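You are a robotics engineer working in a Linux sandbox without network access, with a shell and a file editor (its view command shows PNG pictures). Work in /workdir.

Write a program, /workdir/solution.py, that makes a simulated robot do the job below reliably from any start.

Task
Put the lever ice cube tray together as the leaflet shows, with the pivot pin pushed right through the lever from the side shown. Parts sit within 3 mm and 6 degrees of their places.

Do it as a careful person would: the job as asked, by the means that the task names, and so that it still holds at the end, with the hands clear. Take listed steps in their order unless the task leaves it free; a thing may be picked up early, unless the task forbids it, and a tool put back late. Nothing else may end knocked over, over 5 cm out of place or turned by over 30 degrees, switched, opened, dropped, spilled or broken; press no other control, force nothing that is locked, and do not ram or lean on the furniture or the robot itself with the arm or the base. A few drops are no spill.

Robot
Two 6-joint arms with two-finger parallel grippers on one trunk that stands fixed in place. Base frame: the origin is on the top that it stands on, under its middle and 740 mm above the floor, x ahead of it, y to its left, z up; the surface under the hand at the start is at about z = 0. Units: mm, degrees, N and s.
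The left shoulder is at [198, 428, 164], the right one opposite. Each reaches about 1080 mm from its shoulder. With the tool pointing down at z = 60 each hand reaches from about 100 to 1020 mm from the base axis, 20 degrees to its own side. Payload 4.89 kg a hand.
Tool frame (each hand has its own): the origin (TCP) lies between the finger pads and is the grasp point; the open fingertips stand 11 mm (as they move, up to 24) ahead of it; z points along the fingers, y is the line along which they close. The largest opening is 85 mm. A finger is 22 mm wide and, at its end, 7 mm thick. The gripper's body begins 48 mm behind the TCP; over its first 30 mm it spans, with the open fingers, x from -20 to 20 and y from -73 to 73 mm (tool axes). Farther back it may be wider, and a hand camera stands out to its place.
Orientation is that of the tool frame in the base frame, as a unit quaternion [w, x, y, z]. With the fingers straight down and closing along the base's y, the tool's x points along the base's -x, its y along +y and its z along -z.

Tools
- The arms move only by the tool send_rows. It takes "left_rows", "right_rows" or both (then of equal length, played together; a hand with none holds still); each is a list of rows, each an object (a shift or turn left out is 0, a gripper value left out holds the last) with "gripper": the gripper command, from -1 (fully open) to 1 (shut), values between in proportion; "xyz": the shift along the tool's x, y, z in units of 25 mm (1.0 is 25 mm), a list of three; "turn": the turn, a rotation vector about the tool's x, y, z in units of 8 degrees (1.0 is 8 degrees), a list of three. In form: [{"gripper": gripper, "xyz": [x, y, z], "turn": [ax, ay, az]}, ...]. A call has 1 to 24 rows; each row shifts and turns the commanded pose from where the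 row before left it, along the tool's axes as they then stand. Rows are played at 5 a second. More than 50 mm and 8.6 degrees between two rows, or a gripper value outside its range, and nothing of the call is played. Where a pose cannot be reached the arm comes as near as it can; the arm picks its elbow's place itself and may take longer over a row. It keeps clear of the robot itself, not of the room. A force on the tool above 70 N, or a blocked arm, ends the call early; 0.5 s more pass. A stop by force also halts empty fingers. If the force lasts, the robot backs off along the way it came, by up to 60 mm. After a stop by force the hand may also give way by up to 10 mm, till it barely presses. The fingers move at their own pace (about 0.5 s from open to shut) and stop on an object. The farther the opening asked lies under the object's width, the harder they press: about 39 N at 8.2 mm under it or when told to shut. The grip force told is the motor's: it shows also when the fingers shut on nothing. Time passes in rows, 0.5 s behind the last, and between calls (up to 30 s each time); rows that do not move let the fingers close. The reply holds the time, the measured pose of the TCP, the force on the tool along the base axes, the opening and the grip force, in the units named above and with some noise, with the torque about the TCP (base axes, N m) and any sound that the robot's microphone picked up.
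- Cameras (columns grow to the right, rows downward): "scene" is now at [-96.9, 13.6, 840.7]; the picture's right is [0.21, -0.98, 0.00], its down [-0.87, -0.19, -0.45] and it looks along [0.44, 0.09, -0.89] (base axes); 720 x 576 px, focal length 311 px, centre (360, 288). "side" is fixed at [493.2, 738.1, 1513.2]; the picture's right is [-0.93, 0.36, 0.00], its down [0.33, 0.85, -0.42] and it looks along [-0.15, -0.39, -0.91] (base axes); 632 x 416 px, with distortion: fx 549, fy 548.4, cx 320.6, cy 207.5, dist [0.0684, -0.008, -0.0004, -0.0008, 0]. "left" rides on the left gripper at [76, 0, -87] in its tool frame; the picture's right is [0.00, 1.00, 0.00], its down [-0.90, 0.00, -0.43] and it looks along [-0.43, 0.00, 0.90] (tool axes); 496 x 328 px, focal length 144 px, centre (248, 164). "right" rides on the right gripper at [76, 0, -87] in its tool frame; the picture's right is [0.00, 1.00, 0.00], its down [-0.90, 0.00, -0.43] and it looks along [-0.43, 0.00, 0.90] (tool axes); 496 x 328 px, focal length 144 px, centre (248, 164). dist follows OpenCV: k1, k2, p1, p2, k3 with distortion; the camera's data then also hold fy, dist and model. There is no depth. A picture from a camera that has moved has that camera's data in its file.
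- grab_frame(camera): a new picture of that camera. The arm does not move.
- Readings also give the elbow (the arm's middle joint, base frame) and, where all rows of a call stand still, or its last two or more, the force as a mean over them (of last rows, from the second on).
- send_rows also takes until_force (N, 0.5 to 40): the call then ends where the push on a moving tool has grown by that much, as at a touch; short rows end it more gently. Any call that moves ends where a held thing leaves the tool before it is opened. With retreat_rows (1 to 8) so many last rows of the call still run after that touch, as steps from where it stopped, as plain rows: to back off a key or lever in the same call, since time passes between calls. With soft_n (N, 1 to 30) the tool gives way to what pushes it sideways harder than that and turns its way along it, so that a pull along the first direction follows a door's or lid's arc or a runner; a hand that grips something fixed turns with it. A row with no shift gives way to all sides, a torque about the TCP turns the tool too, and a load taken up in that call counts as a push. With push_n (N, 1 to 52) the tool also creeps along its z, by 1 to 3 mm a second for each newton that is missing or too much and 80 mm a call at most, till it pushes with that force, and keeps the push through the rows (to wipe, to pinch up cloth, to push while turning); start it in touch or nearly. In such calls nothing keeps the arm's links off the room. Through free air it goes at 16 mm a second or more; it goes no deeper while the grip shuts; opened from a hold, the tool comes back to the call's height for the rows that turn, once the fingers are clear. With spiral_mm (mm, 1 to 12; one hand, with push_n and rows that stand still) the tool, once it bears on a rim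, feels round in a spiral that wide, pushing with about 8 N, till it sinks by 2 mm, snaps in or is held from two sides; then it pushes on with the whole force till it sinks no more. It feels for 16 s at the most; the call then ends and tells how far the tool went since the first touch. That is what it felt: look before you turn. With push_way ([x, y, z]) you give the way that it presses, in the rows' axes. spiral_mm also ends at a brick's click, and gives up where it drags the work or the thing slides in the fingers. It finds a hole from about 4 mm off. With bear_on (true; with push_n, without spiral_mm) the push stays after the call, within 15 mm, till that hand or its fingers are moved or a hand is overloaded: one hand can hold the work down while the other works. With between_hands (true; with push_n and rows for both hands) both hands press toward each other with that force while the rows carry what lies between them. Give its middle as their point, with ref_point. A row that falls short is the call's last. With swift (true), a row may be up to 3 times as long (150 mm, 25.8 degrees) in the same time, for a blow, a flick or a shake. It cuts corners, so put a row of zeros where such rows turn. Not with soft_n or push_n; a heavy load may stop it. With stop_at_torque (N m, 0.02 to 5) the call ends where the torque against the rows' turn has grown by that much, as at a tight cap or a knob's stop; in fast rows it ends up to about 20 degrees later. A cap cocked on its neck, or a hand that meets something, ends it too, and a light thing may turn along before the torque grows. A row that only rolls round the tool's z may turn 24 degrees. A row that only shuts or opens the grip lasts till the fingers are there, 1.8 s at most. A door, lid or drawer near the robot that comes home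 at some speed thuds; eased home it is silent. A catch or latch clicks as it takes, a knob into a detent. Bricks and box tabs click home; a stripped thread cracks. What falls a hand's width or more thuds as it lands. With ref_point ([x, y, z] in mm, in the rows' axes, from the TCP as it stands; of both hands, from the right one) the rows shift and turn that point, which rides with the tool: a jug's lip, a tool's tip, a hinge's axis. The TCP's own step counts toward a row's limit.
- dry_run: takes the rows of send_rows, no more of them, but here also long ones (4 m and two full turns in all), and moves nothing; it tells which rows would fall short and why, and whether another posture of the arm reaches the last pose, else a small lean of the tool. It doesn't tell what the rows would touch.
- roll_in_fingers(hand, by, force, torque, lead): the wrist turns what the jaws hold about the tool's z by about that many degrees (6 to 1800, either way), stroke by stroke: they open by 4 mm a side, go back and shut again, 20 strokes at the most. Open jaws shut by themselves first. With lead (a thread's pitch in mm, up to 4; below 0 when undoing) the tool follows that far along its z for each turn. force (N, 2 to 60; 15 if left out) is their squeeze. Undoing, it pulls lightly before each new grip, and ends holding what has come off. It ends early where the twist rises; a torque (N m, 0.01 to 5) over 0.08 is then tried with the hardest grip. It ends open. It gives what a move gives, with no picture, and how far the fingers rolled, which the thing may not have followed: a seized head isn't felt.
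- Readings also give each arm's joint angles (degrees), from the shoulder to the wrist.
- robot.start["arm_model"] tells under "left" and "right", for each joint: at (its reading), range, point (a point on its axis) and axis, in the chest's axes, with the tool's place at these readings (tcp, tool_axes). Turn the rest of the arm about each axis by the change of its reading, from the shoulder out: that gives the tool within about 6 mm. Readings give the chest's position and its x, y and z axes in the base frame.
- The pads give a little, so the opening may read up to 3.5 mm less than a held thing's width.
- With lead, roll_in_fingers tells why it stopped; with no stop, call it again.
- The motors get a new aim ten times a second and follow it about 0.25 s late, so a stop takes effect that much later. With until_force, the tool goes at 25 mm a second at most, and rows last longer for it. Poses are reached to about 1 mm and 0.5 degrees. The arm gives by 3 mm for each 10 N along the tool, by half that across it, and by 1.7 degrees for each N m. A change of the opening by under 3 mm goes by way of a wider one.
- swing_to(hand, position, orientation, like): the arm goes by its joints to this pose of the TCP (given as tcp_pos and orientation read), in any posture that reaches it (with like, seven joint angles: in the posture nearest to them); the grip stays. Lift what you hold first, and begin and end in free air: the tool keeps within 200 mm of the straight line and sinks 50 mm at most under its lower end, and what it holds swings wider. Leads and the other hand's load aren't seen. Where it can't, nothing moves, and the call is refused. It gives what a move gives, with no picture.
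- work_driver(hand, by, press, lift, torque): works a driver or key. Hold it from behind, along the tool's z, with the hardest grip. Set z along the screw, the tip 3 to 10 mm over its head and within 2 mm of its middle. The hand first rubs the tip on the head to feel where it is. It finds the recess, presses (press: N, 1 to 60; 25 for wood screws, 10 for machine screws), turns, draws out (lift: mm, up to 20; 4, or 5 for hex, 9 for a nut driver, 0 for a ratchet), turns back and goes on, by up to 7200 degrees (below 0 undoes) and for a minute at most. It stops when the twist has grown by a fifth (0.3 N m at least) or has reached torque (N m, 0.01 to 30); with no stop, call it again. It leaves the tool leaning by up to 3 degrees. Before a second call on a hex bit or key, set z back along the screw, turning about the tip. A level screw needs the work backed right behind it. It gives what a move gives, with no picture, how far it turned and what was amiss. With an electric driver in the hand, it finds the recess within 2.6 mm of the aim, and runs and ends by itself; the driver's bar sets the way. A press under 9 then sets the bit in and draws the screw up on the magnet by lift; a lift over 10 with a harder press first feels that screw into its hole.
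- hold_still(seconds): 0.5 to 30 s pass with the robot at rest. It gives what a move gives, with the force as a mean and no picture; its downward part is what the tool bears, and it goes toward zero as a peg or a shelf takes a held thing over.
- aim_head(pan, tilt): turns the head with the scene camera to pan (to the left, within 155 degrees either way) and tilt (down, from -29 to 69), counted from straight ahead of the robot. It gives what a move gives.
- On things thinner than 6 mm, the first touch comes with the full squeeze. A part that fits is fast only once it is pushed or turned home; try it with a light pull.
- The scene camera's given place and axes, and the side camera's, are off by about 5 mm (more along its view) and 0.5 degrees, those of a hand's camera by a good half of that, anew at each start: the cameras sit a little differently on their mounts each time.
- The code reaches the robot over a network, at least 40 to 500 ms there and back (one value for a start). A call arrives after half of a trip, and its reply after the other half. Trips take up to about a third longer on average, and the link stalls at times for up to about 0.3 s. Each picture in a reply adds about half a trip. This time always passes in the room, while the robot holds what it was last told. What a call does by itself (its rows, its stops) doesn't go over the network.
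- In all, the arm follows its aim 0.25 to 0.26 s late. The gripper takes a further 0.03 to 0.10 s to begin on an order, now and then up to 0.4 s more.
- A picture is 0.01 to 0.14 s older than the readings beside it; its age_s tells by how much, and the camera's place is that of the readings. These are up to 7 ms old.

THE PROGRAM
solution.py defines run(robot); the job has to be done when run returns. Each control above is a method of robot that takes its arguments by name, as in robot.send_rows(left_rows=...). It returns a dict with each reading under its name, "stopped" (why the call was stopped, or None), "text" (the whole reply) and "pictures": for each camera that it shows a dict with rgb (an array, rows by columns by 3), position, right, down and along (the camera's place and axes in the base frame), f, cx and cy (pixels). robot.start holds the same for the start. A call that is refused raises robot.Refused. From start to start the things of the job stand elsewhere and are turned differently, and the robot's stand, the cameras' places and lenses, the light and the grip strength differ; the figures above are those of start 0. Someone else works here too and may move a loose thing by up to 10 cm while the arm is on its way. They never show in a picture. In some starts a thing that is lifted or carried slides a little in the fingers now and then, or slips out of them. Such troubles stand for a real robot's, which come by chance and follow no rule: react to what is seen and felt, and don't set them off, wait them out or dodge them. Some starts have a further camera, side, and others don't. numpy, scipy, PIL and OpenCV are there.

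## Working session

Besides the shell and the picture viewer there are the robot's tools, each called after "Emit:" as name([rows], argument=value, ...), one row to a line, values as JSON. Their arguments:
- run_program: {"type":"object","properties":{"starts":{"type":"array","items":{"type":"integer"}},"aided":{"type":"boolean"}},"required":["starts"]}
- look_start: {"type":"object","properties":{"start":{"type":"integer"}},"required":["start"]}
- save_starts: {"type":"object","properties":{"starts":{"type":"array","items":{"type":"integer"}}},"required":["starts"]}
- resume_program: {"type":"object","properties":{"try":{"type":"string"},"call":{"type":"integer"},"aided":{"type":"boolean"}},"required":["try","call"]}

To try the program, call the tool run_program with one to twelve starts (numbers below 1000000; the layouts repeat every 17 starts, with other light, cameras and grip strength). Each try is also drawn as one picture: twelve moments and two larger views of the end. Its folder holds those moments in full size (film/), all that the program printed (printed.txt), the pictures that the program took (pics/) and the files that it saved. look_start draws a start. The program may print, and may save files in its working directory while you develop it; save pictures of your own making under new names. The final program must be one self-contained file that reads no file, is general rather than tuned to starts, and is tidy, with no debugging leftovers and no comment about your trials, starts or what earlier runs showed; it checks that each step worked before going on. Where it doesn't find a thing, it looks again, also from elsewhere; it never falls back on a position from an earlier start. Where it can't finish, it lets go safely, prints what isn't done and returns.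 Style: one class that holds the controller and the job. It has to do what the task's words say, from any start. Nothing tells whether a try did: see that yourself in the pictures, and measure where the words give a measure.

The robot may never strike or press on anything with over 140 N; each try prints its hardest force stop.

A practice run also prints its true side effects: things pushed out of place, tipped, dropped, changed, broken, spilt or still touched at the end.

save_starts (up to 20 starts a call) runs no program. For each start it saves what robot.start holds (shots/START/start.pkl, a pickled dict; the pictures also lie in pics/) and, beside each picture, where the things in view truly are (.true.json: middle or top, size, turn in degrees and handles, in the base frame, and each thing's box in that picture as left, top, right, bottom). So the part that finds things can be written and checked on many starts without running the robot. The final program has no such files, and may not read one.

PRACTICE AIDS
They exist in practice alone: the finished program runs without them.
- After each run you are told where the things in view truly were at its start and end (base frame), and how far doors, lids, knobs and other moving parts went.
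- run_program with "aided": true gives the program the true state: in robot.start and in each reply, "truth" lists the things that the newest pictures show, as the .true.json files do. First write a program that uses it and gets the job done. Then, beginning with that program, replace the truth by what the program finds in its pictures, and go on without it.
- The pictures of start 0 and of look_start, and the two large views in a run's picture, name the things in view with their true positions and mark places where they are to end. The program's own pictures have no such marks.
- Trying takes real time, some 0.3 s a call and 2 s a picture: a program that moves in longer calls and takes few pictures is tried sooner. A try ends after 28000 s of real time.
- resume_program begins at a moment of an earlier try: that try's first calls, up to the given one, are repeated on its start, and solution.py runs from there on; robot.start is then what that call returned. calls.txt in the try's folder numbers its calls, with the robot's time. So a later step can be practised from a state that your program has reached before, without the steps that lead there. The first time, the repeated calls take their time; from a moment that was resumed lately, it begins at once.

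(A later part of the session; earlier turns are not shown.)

```bash
cd /workdir && ls && wc -l src/* && cat src/a_head.py
```

```text
__pycache__
ba.py
base.py
build.sh
calls.py
data.py
dbg.py
dbg2.py
dbg3.py
drops.py
e1.py
e2.py
e3.py
e4.py
e5.py
e6.py
edit.py
ends.py
ends2.py
kin.py
lay.py
leaf.py
lg.py
mock.py
mont.py
mounts.pkl
ov.py
ov2.py
pics
pinend.py
pintrace.py
rect.py
runs
shots
show.py
solution.py
src
src_v1
start0
t1.py
t2.py
t_cal.py
t_cmd.py
t_cmd2.py
t_fall.py
t_fit.py
t_pan.py
t_prof.py
t_prof2.py
t_raised.py
t_s3.py
t_search.py
t_stand.py
t_table.py
v
vt.py
  187 src/a_head.py
  277 src/b_motion.py
  247 src/c_vision.py
   39 src/collect.py
  598 src/d_job.py
  166 src/proto.py
  122 src/z_debug.py
    4 src/z_final.py
 1640 total
"""Assembles the lever ice cube tray: spine, six dividers, link rail, lever, pivot pin.

Units are mm, degrees and N. Poses are 4 x 4 matrices. A part's frame has x along its
length, y the way the fingers close on it and z up from its foot. The tray's frame is the
pan's, with x toward the spine's post.
"""
from collections import namedtuple
from itertools import islice, product
from types import SimpleNamespace

import cv2
import numpy as np
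from scipy.ndimage import maximum_filter1d
from scipy.spatial.transform import Rotation


def frame(x=0.0, y=0.0, z=0.0, yaw=0.0, pitch=0.0, roll=0.0):
    pose = np.eye(4)
    pose[:3, :3] = Rotation.from_euler("ZYX", [yaw, pitch, roll], degrees=True).as_matrix()
    pose[:3, 3] = x, y, z
    return pose


def inverse(pose):
    return np.linalg.inv(pose)


def apply(pose, points):
    return np.asarray(points, float) @ pose[:3, :3].T + pose[:3, 3]


def up(height, pose):
    return frame(z=height) @ pose


def at_height(height, pose):
    return up(height - pose[2, 3], pose)


def heading(pose):
    """The turn of a pose about the vertical, told by its y axis."""
    return np.degrees(np.arctan2(-pose[0, 1], pose[1, 1]))


def wrap(angle, period=360.0):
    return (angle + period / 2) % period - period / 2


def gap(a, b):
    """Distance and angle between two poses."""
    step = inverse(a) @ b
    return np.linalg.norm(step[:3, 3]), np.degrees(Rotation.from_matrix(step[:3, :3]).magnitude())


def lattice(box, spacing):
    """Points that fill a box (x0, x1, y0, y1, z0, z1)."""
    axes = [np.linspace(lo, hi, int(np.ceil((hi - lo) / spacing)) + 1)
            for lo, hi in zip(box[::2], box[1::2])]
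    return np.stack(np.meshgrid(*axes, indexing="ij"), -1).reshape(-1, 3)


def ramp(value, low, high):
    return np.clip((value - low) / (high - low), 0, 1)


def nudge(step):
    """The pose of a small shift and rotation vector."""
    pose = frame(*step[:3])
    pose[:3, :3] = Rotation.from_rotvec(step[3:], degrees=True).as_matrix()
    return pose


def mirrored(*strokes):
    """Strokes together with their mirror images across the part's long axis."""
    return [(x0, sign * y0, x1, sign * y1, *rest) for x0, y0, x1, y1, *rest in strokes for sign in (1, -1)]


def box_distance(points, box):
    outside = np.maximum(np.array(box[::2]) - points, points - np.array(box[1::2]))
    return np.linalg.norm(np.maximum(outside, 0), axis=-1) + np.minimum(outside.max(-1), 0)


# The robot.
HANDS = ("left", "right")
SIDE = {"left": 1.0, "right": -1.0}
OTHER = {"left": "right", "right": "left"}
DOWN = frame(pitch=180)
UPPER_ARM, FOREARM, WRIST_OFFSET, WRIST_LINK, TOOL_LENGTH = 425.0, 392.0, 134.0, 100.0, 242.0
CAMERA = frame(76.4, 0, -86.6) @ frame(pitch=-25.42) @ frame(yaw=90)
WORK_AREA = (-150, 720, -700, 700)
OVERVIEWS = (((380, 330, 110), (330, 130, 160)), ((300, 230, 200), (400, 20, 110)), ((400, 480, 150), (260, 40, 90)))
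TRUNK = [(-60, 60, -60, 60, 0, 100), (-140, 50, -45, 45, 80, 135), (-250, 10, -35, 35, 100, 900)]
BACK_WALL = (740, 2000, -2000, 2000, -900, 2000)

# The parts: their outer boxes and their places in the tray.
SLOTS = (-85.0, -51.0, -17.0, 17.0, 51.0, 85.0)
STAND_SLOTS = (-105.0, -63.0, -21.0, 21.0, 63.0, 105.0)
FLOOR, PIVOT_X = 4.0, 107.5
KNOB_ON_LEVER = frame(65, 8, 64, 90)
EXTENT = {
    "pan": (-125, 125, -52, 52, 0, 38),
    "spine": (-121, 121, -1.3, 1.3, 0, 62),
    "divider": (-47.5, 47.5, -1.3, 1.3, 0, 48),
    "rail": (-96, 96, -15, 15, 0, 11),
    "lever": (-103, 103, -15, 15, 0, 19),
    "pin": (-16, 24, -7.5, 7.5, 0, 15),
    "spine stand": (-80, 80, -20, 20, 0, 16),
    "divider stand": (-125, 125, -35, 35, 0, 17),
    "rail rest": (-73, 73, -25, 25, 0, 15),
    "leaflet": (-295, 0, -210, 210, -120, 0),
    "fallen spine": (-121, 121, -16, 16, -1.3, 1.3),
    "fallen divider": (-47.5, 47.5, -16, 16, -1.3, 1.3),
}
ABOVE_RIM = {"spine": (99, 118, -2, 2, 0, 66), "divider": (-87, 87, -9, 9, 0, 52), "rail": (-96, 96, -15, 15, 0, 47),
             "lever": (-88, 119, -11, 11, 0, 66), "pin": (100, 115, -24, 18, 0, 66)}
STOCK = (-108, 108, -50, 50, 0, 54)
OUTLINE = frame(z=16, roll=90)
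RESTING = {"rail": frame(z=12), "leaflet": frame(pitch=65), "fallen spine": frame(z=10), "fallen divider": frame(z=14)}
STANDS = {"spine": "spine stand", "divider": "divider stand"}
STAND_FLOOR = 5.3

# How a part is handled: its width between the fingers, the places along it and the height
# of the fingertips where it is held, how far it is lifted straight up, how far above its
# seat it begins to engage, and how far above it the hand may stop when the part is in.
# A fallen plate is held by the edges of its tab or post, with the hand aslant.
Handling = namedtuple("Handling", "width places tips lift entry proud")
HANDLING = {
    "spine": Handling(2.6, (7,), 4.0, 40, 36, 5),
    "divider": Handling(2.6, (0,), 27.0, 66, 34, 9),
    "rail": Handling(30, (0, 34, -34), -7.0, 35, 17, 5),
    "lever": Handling(22, (-4, 26, -34, -56, 70), 1.5, 40, 19, 4),
    "pin": Handling(15, (-16,), 1.0, 50, 20, 0),
}
BESIDE_POST = Handling(2.6, (-21, 21), 20.0, 66, 34, 9)
FALLEN = {"spine": Handling(18, (108,), 43.0, 70, 36, 6), "divider": Handling(18, (0,), 40.0, 70, 34, 6)}
NUDGES = ((0, 0), (-1.5, 0), (1.5, 0), (0, 1.2), (0, -1.2), (-3.5, 0), (3.5, 0), (-6, 0), (6, 0))
LEVER_NUDGES = ((-2, -0.4), (-4.5, -0.4), (-2, 0.8), (-2, -1.4), (-4.5, 0.8), (-4.5, -1.4), (-7, -0.4))
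PIN_NUDGES = ((0, 0), (1, 0), (2.5, 0), (-1.5, 0), (0, 1.8), (0, -1.5))
TOUCHES = {"spine": [(108, 0, 62), (-100, 0, 32)], "divider": [(0, 0, 48)],
           "rail": [(0, 0, 6)], "lever": [(-15, 0, 17)]}

# How things look. A patch is a colour, a rectangle (x0, x1, y0, y1, z) and the width of
# the border beyond which the table shows. A stroke (x0, y0, x1, y1, z, width) is an edge,
# or a thin line if it has a width.
TABLE_TINT = (-0.23, 0.14)
PATCHES = {
    "pan": ("grey", (-120, 120, -47, 47, 38), 12),
    "spine stand": ("wood", (-77, 77, -17, 17, 9), 9),
    "divider stand": ("wood", (-121, 121, -32, 32, 17), 10),
    "rail": ("yellow", (-93, 93, -12, 12, 9), 8),
    "lever": ("red", (-100, 100, -7, 7, 15), 9),
    "pin": ("dark", (-13, -3, -4.5, 4.5, 9), 8),
    "leaflet": ("white", (-287, -10, -200, 200, 0), 22),
    "fallen spine": ("grey", (-116, 116, -12, 12, 0), 10),
    "fallen divider": ("grey", (-44, 44, -12, 12, 0), 10),
}
STROKES = {
    "pan": mirrored((-120, 50.45, 120, 50.45, 37.7, -2)) + [(x, -47, x, 47, 37.7, -2) for x in (-123.6, 123.6)],
    "spine": [(x0, 0, x1, 0, z, 2.6) for x0, x1, z in ((-119, -90, 32), (-80, 80, 32), (100, 116.5, 62))]
    + [(x, -.4, x, .4, z, 0) for x, z in ((-119.6, 32), (99, 62), (117.1, 62))]
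    + [(x + side, -.4, x + side, .4, 32, 0) for x in SLOTS for side in (-3.3, 3.3)],
    "divider": [(-47, 0, -11, 0, 32, 2.6), (11, 0, 47, 0, 32, 2.6), (-6, 0, 6, 0, 48, 2.6)]
    + [(x, -.4, x, .4, 32, 0) for x in (-47.7, 47.7)],
    "rail": mirrored((-95, 15, 95, 15, 11, 0), (96, 11, 96, 14, 11, 0), (-96, 11, -96, 14, 11, 0))
    + [(x, -8, x, 8, 6, 4.5) for x in SLOTS],
    "lever": mirrored((-101, 10.7, 80, 10.7, 16, 0), (83, 7.3, 102, 7.3, 19, 0), (103.3, 3.5, 103.3, 6, 19, 0))
    + [(-102.7, -8, -102.7, 8, 17, 0), (83, 0, 102, 0, 19, 4.4), (81.8, -1, 81.8, 1, 17, 0)],
    "pin": mirrored((-14, 7.5, -2, 7.5, 10, 0), (0, 4, 0, 6, 12, 0))
    + [(-16, -4, -16, 4, 14, 0), (3, 0, 20, 0, 7.5, 5), (24, -.4, 24, .4, 7.5, 0)],
    "fallen spine": [(*ends, 0, 0) for ends in (
        (-115, -16, 0, -16), (0, -16, 115, -16), (-117, 16, 0, 16), (0, 16, 97, 16), (-119.6, -10, -119.6, 15),
        (119.6, -10, 119.6, 15), (99, 18, 99, 42), (117.1, 18, 117.1, 42), (102, 46, 114, 46))],
    "fallen divider": [(side * x0, y0, side * x1, y1, 0, 0) for side in (1, -1) for x0, y0, x1, y1 in (
        (5, -16, 43, -16), (11, 16, 46, 16), (47.3, -11, 47.5, 15), (9, 18, 9, 28), (0, 32, 6, 32))],
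}
LEEWAY = {"pan": (7, 7, 4), "spine": (18, 7, 4), "divider": (9, 18, 6), "rail": (7, 7, 4), "lever": (14, 7, 4),
          "pin": (5, 5, 17)}
FOUND = {"pan": 0.6, "spine stand": 0.55, "divider stand": 0.48, "rail": 0.42, "lever": 0.42, "pin": 0.45,
         "leaflet": 0.48, "fallen spine": 0.45, "fallen divider": 0.42}
FITTED = {"pan": 0.5, "spine": 0.62, "divider": 0.68, "rail": 0.5, "lever": 0.38, "pin": 0.5,
          "fallen spine": 0.5, "fallen divider": 0.55}
VOIDS = {
    "pan": mirrored((127, 50.45, 139, 50.45, 37.7, -2), (-139, 50.45, -127, 50.45, 37.7, -2)),
    "spine": [(-134, 0, -121, 0, 32, 2.6), (118.5, 0, 130, 0, 62, 2.6)],
    "divider": [(-61, 0, -49, 0, 32, 2.6), (49, 0, 61, 0, 32, 2.6)],
    "lever": mirrored((-116, 10.7, -104, 10.7, 16, 0), (84, 10.7, 100, 10.7, 16, 0), (105, 7.3, 116, 7.3, 19, 0)),
}
```

```bash
cd /workdir && cat src/b_motion.py
```

```text
class TrayJob:
    def __init__(self, robot):
        self.robot = robot
        self.state = dict(robot.start)
        chest = np.array(self.state["chest position"], float)
        self.base = {h: chest + self.state["arm_model"][h]["point"][0] for h in HANDS}
        self.mount = {h: CAMERA for h in HANDS}
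        self.load = {h: None for h in HANDS}
        self.calibrated = set()
        self.known = {}
        self.perch = {"spine": frame(z=STAND_FLOOR)}
        self.contents = {"pan": set(), "divider stand": {STOCK}}
        self.tray_height = EXTENT["pan"][5]
        self.knocks = 0
        self.leads = {name: self.places(name) for name in HANDLING}

    # ------------------------------------------------------------------ readings and moves

    def call(self, control, **arguments):
        reply = getattr(self.robot, control)(**arguments)
        self.state.update(reply)
        return reply

    def tool(self, hand):
        w, x, y, z = self.state[hand + "_orientation"]
        pose = frame(*self.state[hand + "_tcp_pos"])
        pose[:3, :3] = Rotation.from_quat([x, y, z, w]).as_matrix()
        return pose

    def width(self, hand):
        return self.state[hand + "_width"]

    @staticmethod
    def tip_reach(width):
        """How far the fingertips stand ahead of the TCP at an opening."""
        return np.sqrt(57.15 ** 2 - (width / 2 - 6.2) ** 2) - 33.0

    @staticmethod
    def rows_between(start, poses):
        rows = []
        for pose in poses:
            step = inverse(start) @ pose
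            turn = Rotation.from_matrix(step[:3, :3]).as_rotvec(degrees=True)
            rows.append({"xyz": (step[:3, 3] / 25).tolist(), "turn": (turn / 8).tolist()})
            start = pose
        return rows

    @staticmethod
    def line(start, end, stride):
        """Evenly spaced poses on the straight way to end."""
        distance, angle = gap(start, end)
        count = int(max(1, np.ceil(distance / stride), np.ceil(angle / 7)))
        turn = Rotation.from_matrix(start[:3, :3].T @ end[:3, :3]).as_rotvec()
        poses = []
        for share in np.arange(1, count + 1) / count:
            pose = start + (end - start) * share
            pose[:3, :3] = start[:3, :3] @ Rotation.from_rotvec(turn * share).as_matrix()
            poses.append(pose)
        return poses

    def follow(self, hand, poses, opening=None, **guard):
        """Plays a path; gives the reason if it was stopped on the way."""
        rows = self.rows_between(self.tool(hand), poses)
        if opening is not None:
            rows[0]["gripper"] = 1 - opening / 42.5
        if not guard:
            rows.append({})
        for first in range(0, len(rows), 24):
            reply = self.call("send_rows", **{hand + "_rows": rows[first:first + 24]}, **guard)
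            if reply["stopped"]:
                return reply["stopped"]
        return None

    def shift(self, hand, target, stride=15.0, opening=None, **guard):
        return self.follow(hand, self.line(self.tool(hand), target, stride), opening, **guard)

    def settle(self, hand, target):
        """Works off in small steps what the arm has left of a quick move through free air."""
        for attempt in range(3):
            distance, angle = gap(self.tool(hand), target)
            if attempt and distance < 1.1 and angle < 0.6 or self.shift(hand, target, 0.1 + distance / 2.5):
                break

    def rise(self, hand, height, opening=None):
        return self.shift(hand, up(height, self.tool(hand)), 10 if self.load[hand] else 15, opening)

    def set_opening(self, hand, opening):
        self.call("send_rows", **{hand + "_rows": [{"gripper": 1 - opening / 42.5}]})

    # ------------------------------------------------------------------ reach and clearance

    def posture(self, hand, pose):
        """The arm's joints and links for a tool pose, or None where it is out of reach."""
        mirror = np.array([1.0, -SIDE[hand], 1.0])
        along, across = pose[:3, 2] * mirror, -pose[:3, 0] * mirror
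        wrist = (pose[:3, 3] - self.base[hand]) * mirror - TOOL_LENGTH * along
        radius = np.hypot(*wrist[:2])
        if radius < WRIST_OFFSET + 15:
            return None
        swing = np.arctan2(wrist[1], wrist[0]) - np.arcsin(WRIST_OFFSET / radius)
        ahead = np.array([np.cos(swing), np.sin(swing), 0])
        aside = np.array([-ahead[1], ahead[0], 0])
        if abs(along @ aside) > 0.95:
            return None
        link = np.cross(along, aside)
        link /= np.linalg.norm(link)
        knuckle = wrist - WRIST_LINK * link
        span = np.hypot(knuckle @ ahead, knuckle[2])
        roll = np.degrees(np.arctan2(np.cross(link, across) @ along, link @ across))
        if not 120 < span < 810:
            return None
        lift = np.arctan2(knuckle @ ahead, knuckle[2]) - np.arccos(
            (span ** 2 + UPPER_ARM ** 2 - FOREARM ** 2) / (2 * span * UPPER_ARM))
        elbow = UPPER_ARM * (np.sin(lift) * ahead + [0, 0, np.cos(lift)])
        links = np.array([[0, 0, -120], [0, 0, 0], 150 * aside, elbow + 138 * aside,
                          knuckle - WRIST_OFFSET * aside, knuckle, wrist])
        return SimpleNamespace(roll=roll, links=links * mirror + self.base[hand],
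                               room=min(span - 155, 805 - span, 2 * (174 - abs(roll))))

    def hand_boxes(self, width):
        """Boxes round the fingers, their links, the palm and the camera, in the tool frame."""
        tip, inner = self.tip_reach(width), width / 2
        boxes = [(-38, 38, -45, 45, -150, -62), (-20, 20, -25, 25, -62, -47),
                 (55, 95, -17, 17, -115, -72), (-80, 0, -22, 22, -165, -110)]
        for x, near, far, back, front in ((11, inner, inner + 8, tip - 8, tip),
                                          (11, inner, inner + 14, tip - 38, tip - 8),
                                          (19, inner + 2, inner + 27, tip - 56, tip - 38),
                                          (19, 12, min(73, inner + 39), tip - 72, tip - 56),
                                          (19, 12, max(62, inner + 31), -90, tip - 72)):
            boxes += [(-x, x, near, far, back, front), (-x, x, -far, -near, back, front)]
        return boxes

    def obstacles(self, skip=()):
        """Each known solid as its name, the way into its frame and its box."""
        return [("room", np.eye(4), box) for box in (*TRUNK, BACK_WALL)] + [
            (name, inverse(pose), box) for name, pose in self.known.items() if name not in skip
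            for box in (EXTENT[name], *self.contents.get(name, ()))]

    @staticmethod
    def link_distance(points, links):
        """How near some points come to an arm's base, shoulder and upper arm."""
        room = np.inf
        for start, end, radius in zip(links, links[1:], (72, 64, 58)):
            share = np.clip((points - start) @ (end - start) / np.sum((end - start) ** 2), 0, 1)
            room = min(room, np.linalg.norm(points - start - share[:, None] * (end - start), axis=1).min() - radius)
        return room

    def clearance(self, hand, poses, width, load=None, skip=(), beside=()):
        """Yields the room that hand, wrist and load have at each pose; below zero if blocked.

        The things in skip don't count, and those in beside don't count for the fingers.
        """
        body = np.vstack([lattice(box, 20) for box in self.hand_boxes(width)])
        points = body
        if load:
            points = np.vstack([body, apply(inverse(load.grip), lattice(EXTENT[load.name], 15))])
            skip = (*skip, load.name)
        bulk = (points[:, 2] < -46) | (np.arange(len(points)) >= len(body))
        solids = self.obstacles(skip)
        neighbour = self.posture(OTHER[hand], self.parking(OTHER[hand])[0]).links
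        for pose in poses:
            arm = self.posture(hand, pose)
            if arm is None:
                yield -np.inf
                continue
            at, wrist = apply(pose, points), arm.links[4:]
            room = min(arm.room, at[bulk, 2].min(), wrist[:, 2].min() - 60, self.link_distance(wrist, neighbour) - 60,
                       self.link_distance(at, neighbour), self.link_distance(at, arm.links) + 8)
            for name, to_box, box in solids:
                room = min(room, box_distance(apply(to_box, at[bulk] if name in beside else at), box).min(),
                           box_distance(apply(to_box, wrist), box).min() - 60)
            if load:
                room = min(room, self.link_distance(at[len(body):], arm.links))
            yield room

    def polar(self, hand, pose):
        """A tool pose as bearing and distance from the arm's base, height, twist and two leans."""
        offset = pose[:2, 3] - self.base[hand][:2]
        bearing, radius = np.degrees(np.arctan2(offset[1], offset[0])), np.hypot(*offset)
        yaw, bank, lean = Rotation.from_matrix((pose @ DOWN)[:3, :3]).as_euler("ZXY", degrees=True)
        slant = np.degrees(np.arcsin(min(1, WRIST_OFFSET / radius)))
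        arm = self.posture(hand, pose)
        rolled = SIDE[hand] * ((arm.roll if arm else 0) + slant)
        return np.array([bearing, radius, pose[2, 3], rolled + wrap(yaw - bearing - rolled), bank, lean])

    def arc(self, hand, first, last, stride):
        """Evenly spaced poses on the way between two polar poses."""
        change = last - first
        length = np.linalg.norm([np.radians(change[0]) * max(first[1], last[1]), change[1], change[2]])
        turn = np.hypot(abs(change[0] + change[3]) + abs(change[4]), change[5])
        count = int(max(1, np.ceil(length / stride), np.ceil(turn / 7.5)))
        bearing, radius, z, twist, bank, lean = np.linspace(first, last, count + 1)[1:].T
        poses = np.tile(np.eye(4), (count, 1, 1))
        poses[:, :3, :3] = Rotation.from_euler("ZXY", np.c_[bearing + twist, bank, lean], degrees=True).as_matrix()
        poses[:, :3, 3] = np.c_[radius * np.cos(np.radians(bearing)), radius * np.sin(np.radians(bearing)), z]
        poses[:, :2, 3] += self.base[hand][:2]
        return list(poses @ DOWN)

    def clear_routes(self, hand, start, end, width, load):
        """Yields ways by up to two via poses that keep clear of all that is known, the shortest first."""
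        at_start, at_end = self.clearance(hand, [start, end], width, load)
        if at_end < 3:
            return
        first, last = self.polar(hand, start), self.polar(hand, end)
        top = max(first[2], last[2])
        nodes = [first, last]
        for swing, radius, z, turn in product((0, 0.35, 0.65, 1), (None, 310, 420), (None, top, top + 45, 350), (0, 0.5, 1)):
            via = first + (last - first) * [swing, swing, swing, turn, turn, turn]
            via[1:3] = radius or via[1], z or via[2]
            nodes.append(via)
        nodes = np.array(nodes)
        lengths = np.linalg.norm((nodes[:, None] - nodes) * [7, 1, 1, 1.2, 3, 3], axis=-1)
        lengths += 30 * (lengths > 0)
        order = np.argsort((lengths[0][:, None] + lengths + lengths[1]).ravel(), kind="stable")
        checked = {}

        def free(a, b, margin):
            if a != b and (a, b, margin) not in checked:
                poses = self.arc(hand, nodes[a], nodes[b], 16)[::-1]
                poses = poses[::4] + poses[2::4] + poses[1::2]
                places = np.array(poses)[:, :3, 3]
                needed = np.minimum(at_start - 2 + 0.4 * np.linalg.norm(places - start[:3, 3], axis=1),
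                                    at_end - 2 + 0.4 * np.linalg.norm(places - end[:3, 3], axis=1))
                rooms = self.clearance(hand, poses, width, load)
                checked[a, b, margin] = all(room >= min(need, margin) for room, need in zip(rooms, needed))
            return a == b or checked[a, b, margin]

        for margin, budget in ((16, 260), (7, 420)):
            used = set()
            for a, b in zip(*np.divmod(order, len(nodes))):
                if len(checked) > budget:
                    break
                stops = list(dict.fromkeys((0, a, b, 1)))
                if a == 1 or b == 0 or used & set(stops[1:-1] or [0]):
                    continue
                if free(0, a, margin) and free(b, 1, margin) and free(a, b, margin):
                    used |= {n for via in stops[1:-1] or [0] for n in np.flatnonzero(lengths[via] < 110)}
                    yield [pose for ends in zip(stops, stops[1:])
                           for pose in self.arc(hand, *nodes[list(ends)], 28.0 if load else 40.0)]

    def in_reach(self, hand, *legs):
        """Asks the robot whether the arm can follow some paths without meeting its own body."""
        spare, total = 24 - len(legs), sum(len(leg) for leg in legs)
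        poses = []
        for leg in legs:
            count = min(len(leg), 1 + spare * len(leg) // total)
            poses += [leg[len(leg) * (index + 1) // count - 1] for index in range(count)]
        try:
            reply = self.robot.dry_run(**{hand + "_rows": self.rows_between(self.tool(hand), poses)})
        except self.robot.Refused:
            return False
        return "fall short" not in reply["text"]

    def go(self, hand, target, opening=None, then=()):
        """Moves through free air; False if there is no clear way there and on along the paths in then."""
        width = max(self.width(hand), opening or 0)
        for path in islice(self.clear_routes(hand, self.tool(hand), target, width, self.load[hand]), 4):
            if self.in_reach(hand, path, *then):
                stopped = self.follow(hand, path, opening)
                if stopped:
                    self.rise(hand, 20)
                    self.knocks += "left the tool" not in stopped
                    if self.knocks > 2:
                        raise RuntimeError(f"the {hand} arm meets something that it hasn't seen")
                return not stopped and gap(self.tool(hand), target)[0] < 8
        return False

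    @staticmethod
    def parking(hand):
        return [frame(260, SIDE[hand] * 790, 320, SIDE[hand] * yaw) @ DOWN for yaw in (60, 150, -30)]

    def park(self, hand):
        """Takes a hand out to its own side, clear of the work and of the other arm."""
        for spot in 2 * self.parking(hand):
            if np.linalg.norm((self.tool(hand) - spot)[:3, 3]) < 20 or self.go(hand, spot):
                return
        raise RuntimeError(f"the {hand} hand finds no clear way aside")
```

```bash
cd /workdir && cat src/c_vision.py
```

```text
    # ------------------------------------------------------------------ pictures

    def look(self, hand):
        picture = self.call("grab_frame", camera=hand)["pictures"][hand]
        return self.make_view(hand, picture, self.tool(hand), self.width(hand))

    def make_view(self, hand, picture, tool, width):
        """A picture with its colours told relative to the table, and the fingers masked out."""
        axes = np.array([picture["right"], picture["down"], picture["along"]]).T
        tool = tool.copy()
        tool[:3, :3] = Rotation.from_matrix(axes @ CAMERA[:3, :3].T).as_matrix()
        view = SimpleNamespace(hand=hand, tool=tool, focal=picture["f"],
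                               centre=np.array([picture["cx"], picture["cy"]]) - 0.5)
        rgb = np.ascontiguousarray(picture["rgb"][..., :3])
        free = np.ones(rgb.shape[:2], np.uint8)
        for box in self.hand_boxes(width)[4:] + [(-20, 20, -45, 45, -90, -47)]:
            corners = self.project(view, apply(tool, lattice(box[:4] + (max(box[4], -85), box[5]), 999)))
            cv2.fillConvexPoly(free, cv2.convexHull(np.clip(corners, -3000, 3000).astype(np.int32)), 0)
        free[int(0.86 * len(free)):] = 0
        view.free = cv2.erode(free, np.ones((7, 7), np.uint8), borderValue=0).astype(np.float32)

        smooth = cv2.GaussianBlur(rgb.astype(np.float32), (0, 0), 0.6) + 3
        table = self.table_colour(view, smooth)
        view.image = (smooth / table).astype(np.float32)
        red, green, blue = np.moveaxis(np.log(view.image), -1, 0)
        warm, cool = red - green + TABLE_TINT[0], blue - green + TABLE_TINT[1]
        hue, strength = np.degrees(np.arctan2(-cool, warm)), np.hypot(warm, cool)
        light = (red + green + blue) / 3
        bare = ramp((warm * TABLE_TINT[0] + cool * TABLE_TINT[1]) / np.dot(TABLE_TINT, TABLE_TINT), 0.35, 0.75)
        bare *= smooth.max(-1) < 252
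        lit = ramp(light, -1.1, -0.8)
        grey = (1 - bare) * ramp(strength, 0.26, 0.16) * lit
        brightness = rgb.mean(-1).astype(np.uint8)
        shade = np.log((cv2.medianBlur(brightness, 51) + 3.0) / smooth.mean(-1))
        colours = {
            "table": bare * lit,
            "grey": grey,
            "white": grey * ramp(light, 0, 0.25),
            "red": ramp(strength, 0.15, 0.3) * ramp(hue, -25, -5) * ramp(hue, 46, 36),
            "wood": ramp(strength, 0.06, 0.18) * ramp(hue, 33, 44) * ramp(hue, 76, 66) * lit,
            "yellow": ramp(strength, 0.08, 0.22) * ramp(hue, 62, 72) * ramp(hue, 135, 115),
            "dark": np.maximum(ramp(shade, 0.15, 0.5), 0.6 * grey) * (1 - 0.7 * bare) * ramp(warm, 0.5, 0.3),
            "lit": ramp(light, -1.0, -0.7),
        }
        view.colour = {name: layer.astype(np.float32) for name, layer in colours.items()}
        return view

    def table_colour(self, view, picture):
        """The table is the bluest of the large things in a picture, whatever the camera's cast."""
        usable = (view.free > 0) & (picture[..., 1] > 45)
        colours = picture[usable][::5] if usable.sum() > 500 else picture.reshape(-1, 3)
        blueness = np.log(colours[:, 2] / colours[:, 0])
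        level = np.percentile(blueness, 78)
        for _ in range(3):
            alike = np.abs(blueness - level) < 0.09
            level = np.median(blueness[alike])
        return np.median(colours[alike], axis=0)

    def project(self, view, points, mount=None):
        camera = view.tool @ (self.mount[view.hand] if mount is None else mount)
        local = (points - camera[:3, 3]) @ camera[:3, :3]
        return local[..., :2] / np.maximum(local[..., 2:], 1.0) * view.focal + view.centre

    @staticmethod
    def sample(layer, pixels, smooth=cv2.INTER_LINEAR):
        """Reads a picture between its pixels; outside it there is zero."""
        pixels = np.clip(pixels, -99, 9999).astype(np.float32)
        pieces = [cv2.remap(layer, pixels[first:first + 30000], None, smooth)
                  for first in range(0, len(pixels), 30000)]
        return np.concatenate(pieces)

    def seen(self, views, colours, points, dark_hides=True):
        """The mean colours of points over several views, and how well each point shows."""
        total, weights = np.zeros((len(colours),) + points.shape[:-1]), np.zeros(points.shape[:-1])
        for view in views:
            pixels = self.project(view, points)
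            weight = self.sample(view.free * view.colour["lit"] if dark_hides else view.free, pixels)
            weight = weight * (500 / np.linalg.norm(points[:, :1] - apply(view.tool, CAMERA[:3, 3]), axis=-1)) ** 3
            weights += weight
            total += [weight * self.sample(view.colour[colour], pixels) for colour in colours]
        return total / (weights + 1e-6), ramp(weights, 0, 0.45)

    def patch_score(self, name, views, poses):
        """How well a thing's colour fills its patch, with bare table round it; 1 is the best."""
        colour, (x0, x1, y0, y1, z), border = PATCHES[name]
        pitch = np.sqrt((x1 - x0) * (y1 - y0) / 28)
        inside = lattice((x0, x1, y0, y1, z, z), pitch)
        around = lattice((x0 - border, x1 + border, y0 - border, y1 + border, z, z), pitch * 1.2)
        around = around[box_distance(around, (x0, x1, y0, y1, -99, 99)) > border - 0.1]
        points = np.einsum("nij,mj->nmi", poses[:, :3, :3], np.vstack([inside, around])) + poses[:, None, :3, 3]
        (own, table), shown = self.seen(views, (colour, "table"), points, name != "pin")
        count = len(inside)
        filled = np.mean((own * shown + 0.4 * (1 - shown))[:, :count], axis=1)
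        framed = np.mean(((1 - own) * (0.5 + 0.5 * table) * shown + 0.6 * (1 - shown))[:, count:], axis=1)
        return filled * framed

    def search(self, name, views, near=None):
        """Finds a thing by its colour, anywhere or near a pose; gives its pose and a score."""
        rest = RESTING.get(name, np.eye(4))
        colour, (x0, x1, y0, y1, z), _ = PATCHES[name]
        middle = apply(rest, [(x0 + x1) / 2, 0, z])
        centred = frame(-middle[0], -middle[1]) @ rest
        step = np.clip((y1 - y0) / 5, 4, 30)
        spots = lattice(WORK_AREA + (middle[2], middle[2]), step)
        if near is not None:
            spots = spots[np.linalg.norm(spots[:, :2] - near[:2, 3], axis=1) < 160]
        for other, to_box, box in self.obstacles(("pin", "rail rest")):
            if name == "pin" or name.startswith("fallen") and other in ("pan", "leaflet", "room"):
                spots = spots[box_distance(apply(to_box, spots), box) > 4]
        if not len(spots):
            return None, 0.0
        (own,), shown = self.seen(views, (colour,), spots[:, None], name != "pin")
        spots = spots[(own * shown)[:, 0] > 0.4]
        if not len(spots):
            return None, 0.0

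        def poses_at(places):
            poses = np.tile(np.eye(4), (len(places), 1, 1))
            poses[:, :3, :3] = Rotation.from_euler("z", places[:, 2:], degrees=True).as_matrix()
            poses[:, :2, 3] = places[:, :2]
            return poses @ centred

        turn = np.clip(1.2 * np.degrees((y1 - y0) / (x1 - x0)), 5, 15)
        yaws = {"pin": [0.0], "leaflet": np.arange(0, 360, 15.0)}.get(name, np.arange(0, 180, turn))
        spots = spots[::1 + len(spots) * len(yaws) // 12000]
        places = np.array([(x, y, yaw) for x, y, _ in spots for yaw in yaws])
        moves = lattice((-1, 1, -1, 1, -1, 1), 1) * [step, step, turn / 2]
        places = places[np.argsort(-self.patch_score(name, views, poses_at(places)))[:12]]
        for scale in (1.5, 1, 1, 0.5, 0.5, 0.25, 0.12):
            tries = places[:, None] + scale * moves
            scores = self.patch_score(name, views, poses_at(tries.reshape(-1, 3))).reshape(len(places), -1)
            places = tries[np.arange(len(places)), scores.argmax(1)]
        best = scores.max(1).argmax()
        return poses_at(places)[best], scores.max()

    @staticmethod
    def stroke_samples(strokes):
        """Points on strokes, their directions and their widths."""
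        points, directions, widths = [], [], []
        for x0, y0, x1, y1, z, width in strokes:
            length = np.hypot(x1 - x0, y1 - y0)
            count = int(np.clip(length / 1.5, 3, 40))
            points += list(np.linspace((x0, y0, z), (x1, y1, z), count))
            directions += [((x1 - x0) / length, (y1 - y0) / length, 0)] * count
            widths += [width] * count
        return np.array(points), np.array(directions), np.array(widths, float)

    def stroke_profiles(self, view, pose, samples, offsets, mount=None):
        """Across each visible stroke point: how much the picture looks like that stroke."""
        points, directions, widths = samples
        pixels = self.project(view, apply(pose, points), mount)
        tangent = self.project(view, apply(pose, points + directions), mount) - pixels
        normal = tangent[:, ::-1] * [1, -1] / (np.linalg.norm(tangent, axis=1)[:, None] + 1e-9)
        sideways = np.cross(directions, [0, 0, 1]) * widths[:, None] / 2
        half = np.abs(np.sum((self.project(view, apply(pose, points + sideways), mount) - pixels) * normal, 1))
        shown = self.sample(view.free, pixels[:, None])[:, 0] > 0.99

        def slope(shift):
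            spots = pixels[:, None] + (offsets + shift[:, None])[..., None] * normal[:, None]
            return (self.sample(view.image, spots + 0.5 * normal[:, None], cv2.INTER_CUBIC)
                    - self.sample(view.image, spots - 0.5 * normal[:, None], cv2.INTER_CUBIC))

        half = np.where(widths != 0, np.hypot(half, 0.9), 0)
        rise, fall = slope(-half), slope(half)
        product = np.mean(rise * fall, axis=-1) * np.where(widths == 0, 1, -1)[:, None]
        strength = np.sqrt(np.maximum(product, 0)) * ((widths >= 0)[:, None] | (rise.sum(-1) > 0))
        peaks = np.zeros_like(strength)
        middle = strength[:, 1:-1]
        peaks[:, 1:-1] = (middle >= strength[:, :-2]) * (middle > strength[:, 2:]) * middle ** 2 / (middle ** 2 + 0.05 ** 2)
        return shown, normal, peaks

    def stroke_evidence(self, strokes, views, span, place, loose, spacing=0.125):
        """What pictures show across a thing's strokes, and how the strokes move with its coordinates.

        place gives the thing's pose and the camera's mount for a step of the coordinates.
        """
        samples = self.stroke_samples(strokes)
        offsets = np.arange(-span - 1, span + 1.01, spacing)
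        pose, mount = place(np.zeros(12))
        probes = [place(0.1 * np.eye(12)[index]) for index in loose]
        slopes, peaks = [], []
        for view in views:
            shown, normal, found = self.stroke_profiles(view, pose, samples, offsets, mount)
            pixels = self.project(view, apply(pose, samples[0]), mount)
            changes = [self.project(view, apply(moved, samples[0]), turned) - pixels for moved, turned in probes]
            slopes.append(np.sum(np.array(changes) * normal, -1).T[shown] / 0.1)
            peaks.append(found[shown])
        return offsets, np.vstack(slopes), np.vstack(peaks)

    def align(self, name, guesses, views, shift=7.0, aside=7.0, turn=4.0):
        """Tries all shifts and turns round some guesses at a thing's pose, then fits the best."""
        length = EXTENT[name][1]
        grid = lattice((-aside, aside, -turn * length / 57.3, turn * length / 57.3, 0, 0), 0.9)[:, :2]
        grid[:, 1] *= 57.3 / length
        span = 1.3 * (aside + turn * length / 57.3)

        def votes(strokes, start):
            if not strokes:
                return 0
            offsets, slopes, peaks = self.stroke_evidence(
                strokes, views, span, lambda step: (start @ nudge(step[:6]), None), (1, 5), 0.25)
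            near = np.maximum(maximum_filter1d(peaks, 5, axis=1), 0.6 * maximum_filter1d(peaks, 9, axis=1))
            index = np.clip((slopes @ grid.T - offsets[0]) / 0.25 + 0.5, 0, len(offsets) - 1).astype(int)
            return np.sum(np.take_along_axis(near, index, 1) - 0.3, axis=0)

        best, found = -np.inf, guesses[0]
        for guess in guesses:
            for along in np.linspace(-shift, shift, int(1.7 * shift) + 1):
                start = guess @ frame(along)
                scores = votes(STROKES[name], start) - votes(VOIDS.get(name), start)
                scores -= (along / shift) ** 2 + (grid[:, 0] / aside) ** 2 + (grid[:, 1] / turn) ** 2
                if scores.max() > best:
                    across, yaw = grid[scores.argmax()]
                    best, found = scores.max(), start @ frame(0, across, 0, yaw)
        return self.fit(name, found, views, reach=2.0)

    def fit(self, name, pose, views, freedom=(4, 4, 0, 0, 0, 3), reach=5.0, calibrate=False):
        """Fits a thing's strokes to pictures; freedom tells how far each coordinate may be off.

        Gives the pose and the share of the strokes that were found.
        """
        spread = np.array(tuple(freedom) + ((2, 2, 4, 0.4, 0.4, 0.4) if calibrate else (0,) * 6), float)
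        loose = np.flatnonzero(spread)
        values, prior = np.zeros(12), np.diag(1 / spread[loose] ** 2)

        def place(step):
            trial = values + step
            return pose @ nudge(trial[:6]), CAMERA @ nudge(trial[6:]) if calibrate else None

        for span in (reach, max(reach / 2, 2.0), 2.0):
            offsets, slopes, peaks = self.stroke_evidence(STROKES[name], views, span, place, loose)
            if len(slopes) < 10:
                return pose, 0.0
            step = np.zeros(len(loose))
            for sigma in np.geomspace(0.5 * span, max(0.5, span / 6), 8):
                match = peaks * np.exp(-0.5 * ((offsets - (slopes @ step)[:, None]) / sigma) ** 2)
                support = match.sum(1)
                aim = match @ offsets / (support + 1e-9)
                weight = 2 * support / (support + 0.4)
                system = slopes.T @ (weight[:, None] * slopes) + prior
                step = np.linalg.solve(system, slopes.T @ (weight * aim) - prior @ values[loose])
            values[loose] += step
        found, mount = place(0)
        if calibrate:
            self.mount[views[0].hand] = mount
        return found, float(np.minimum(support, 1).mean())
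```

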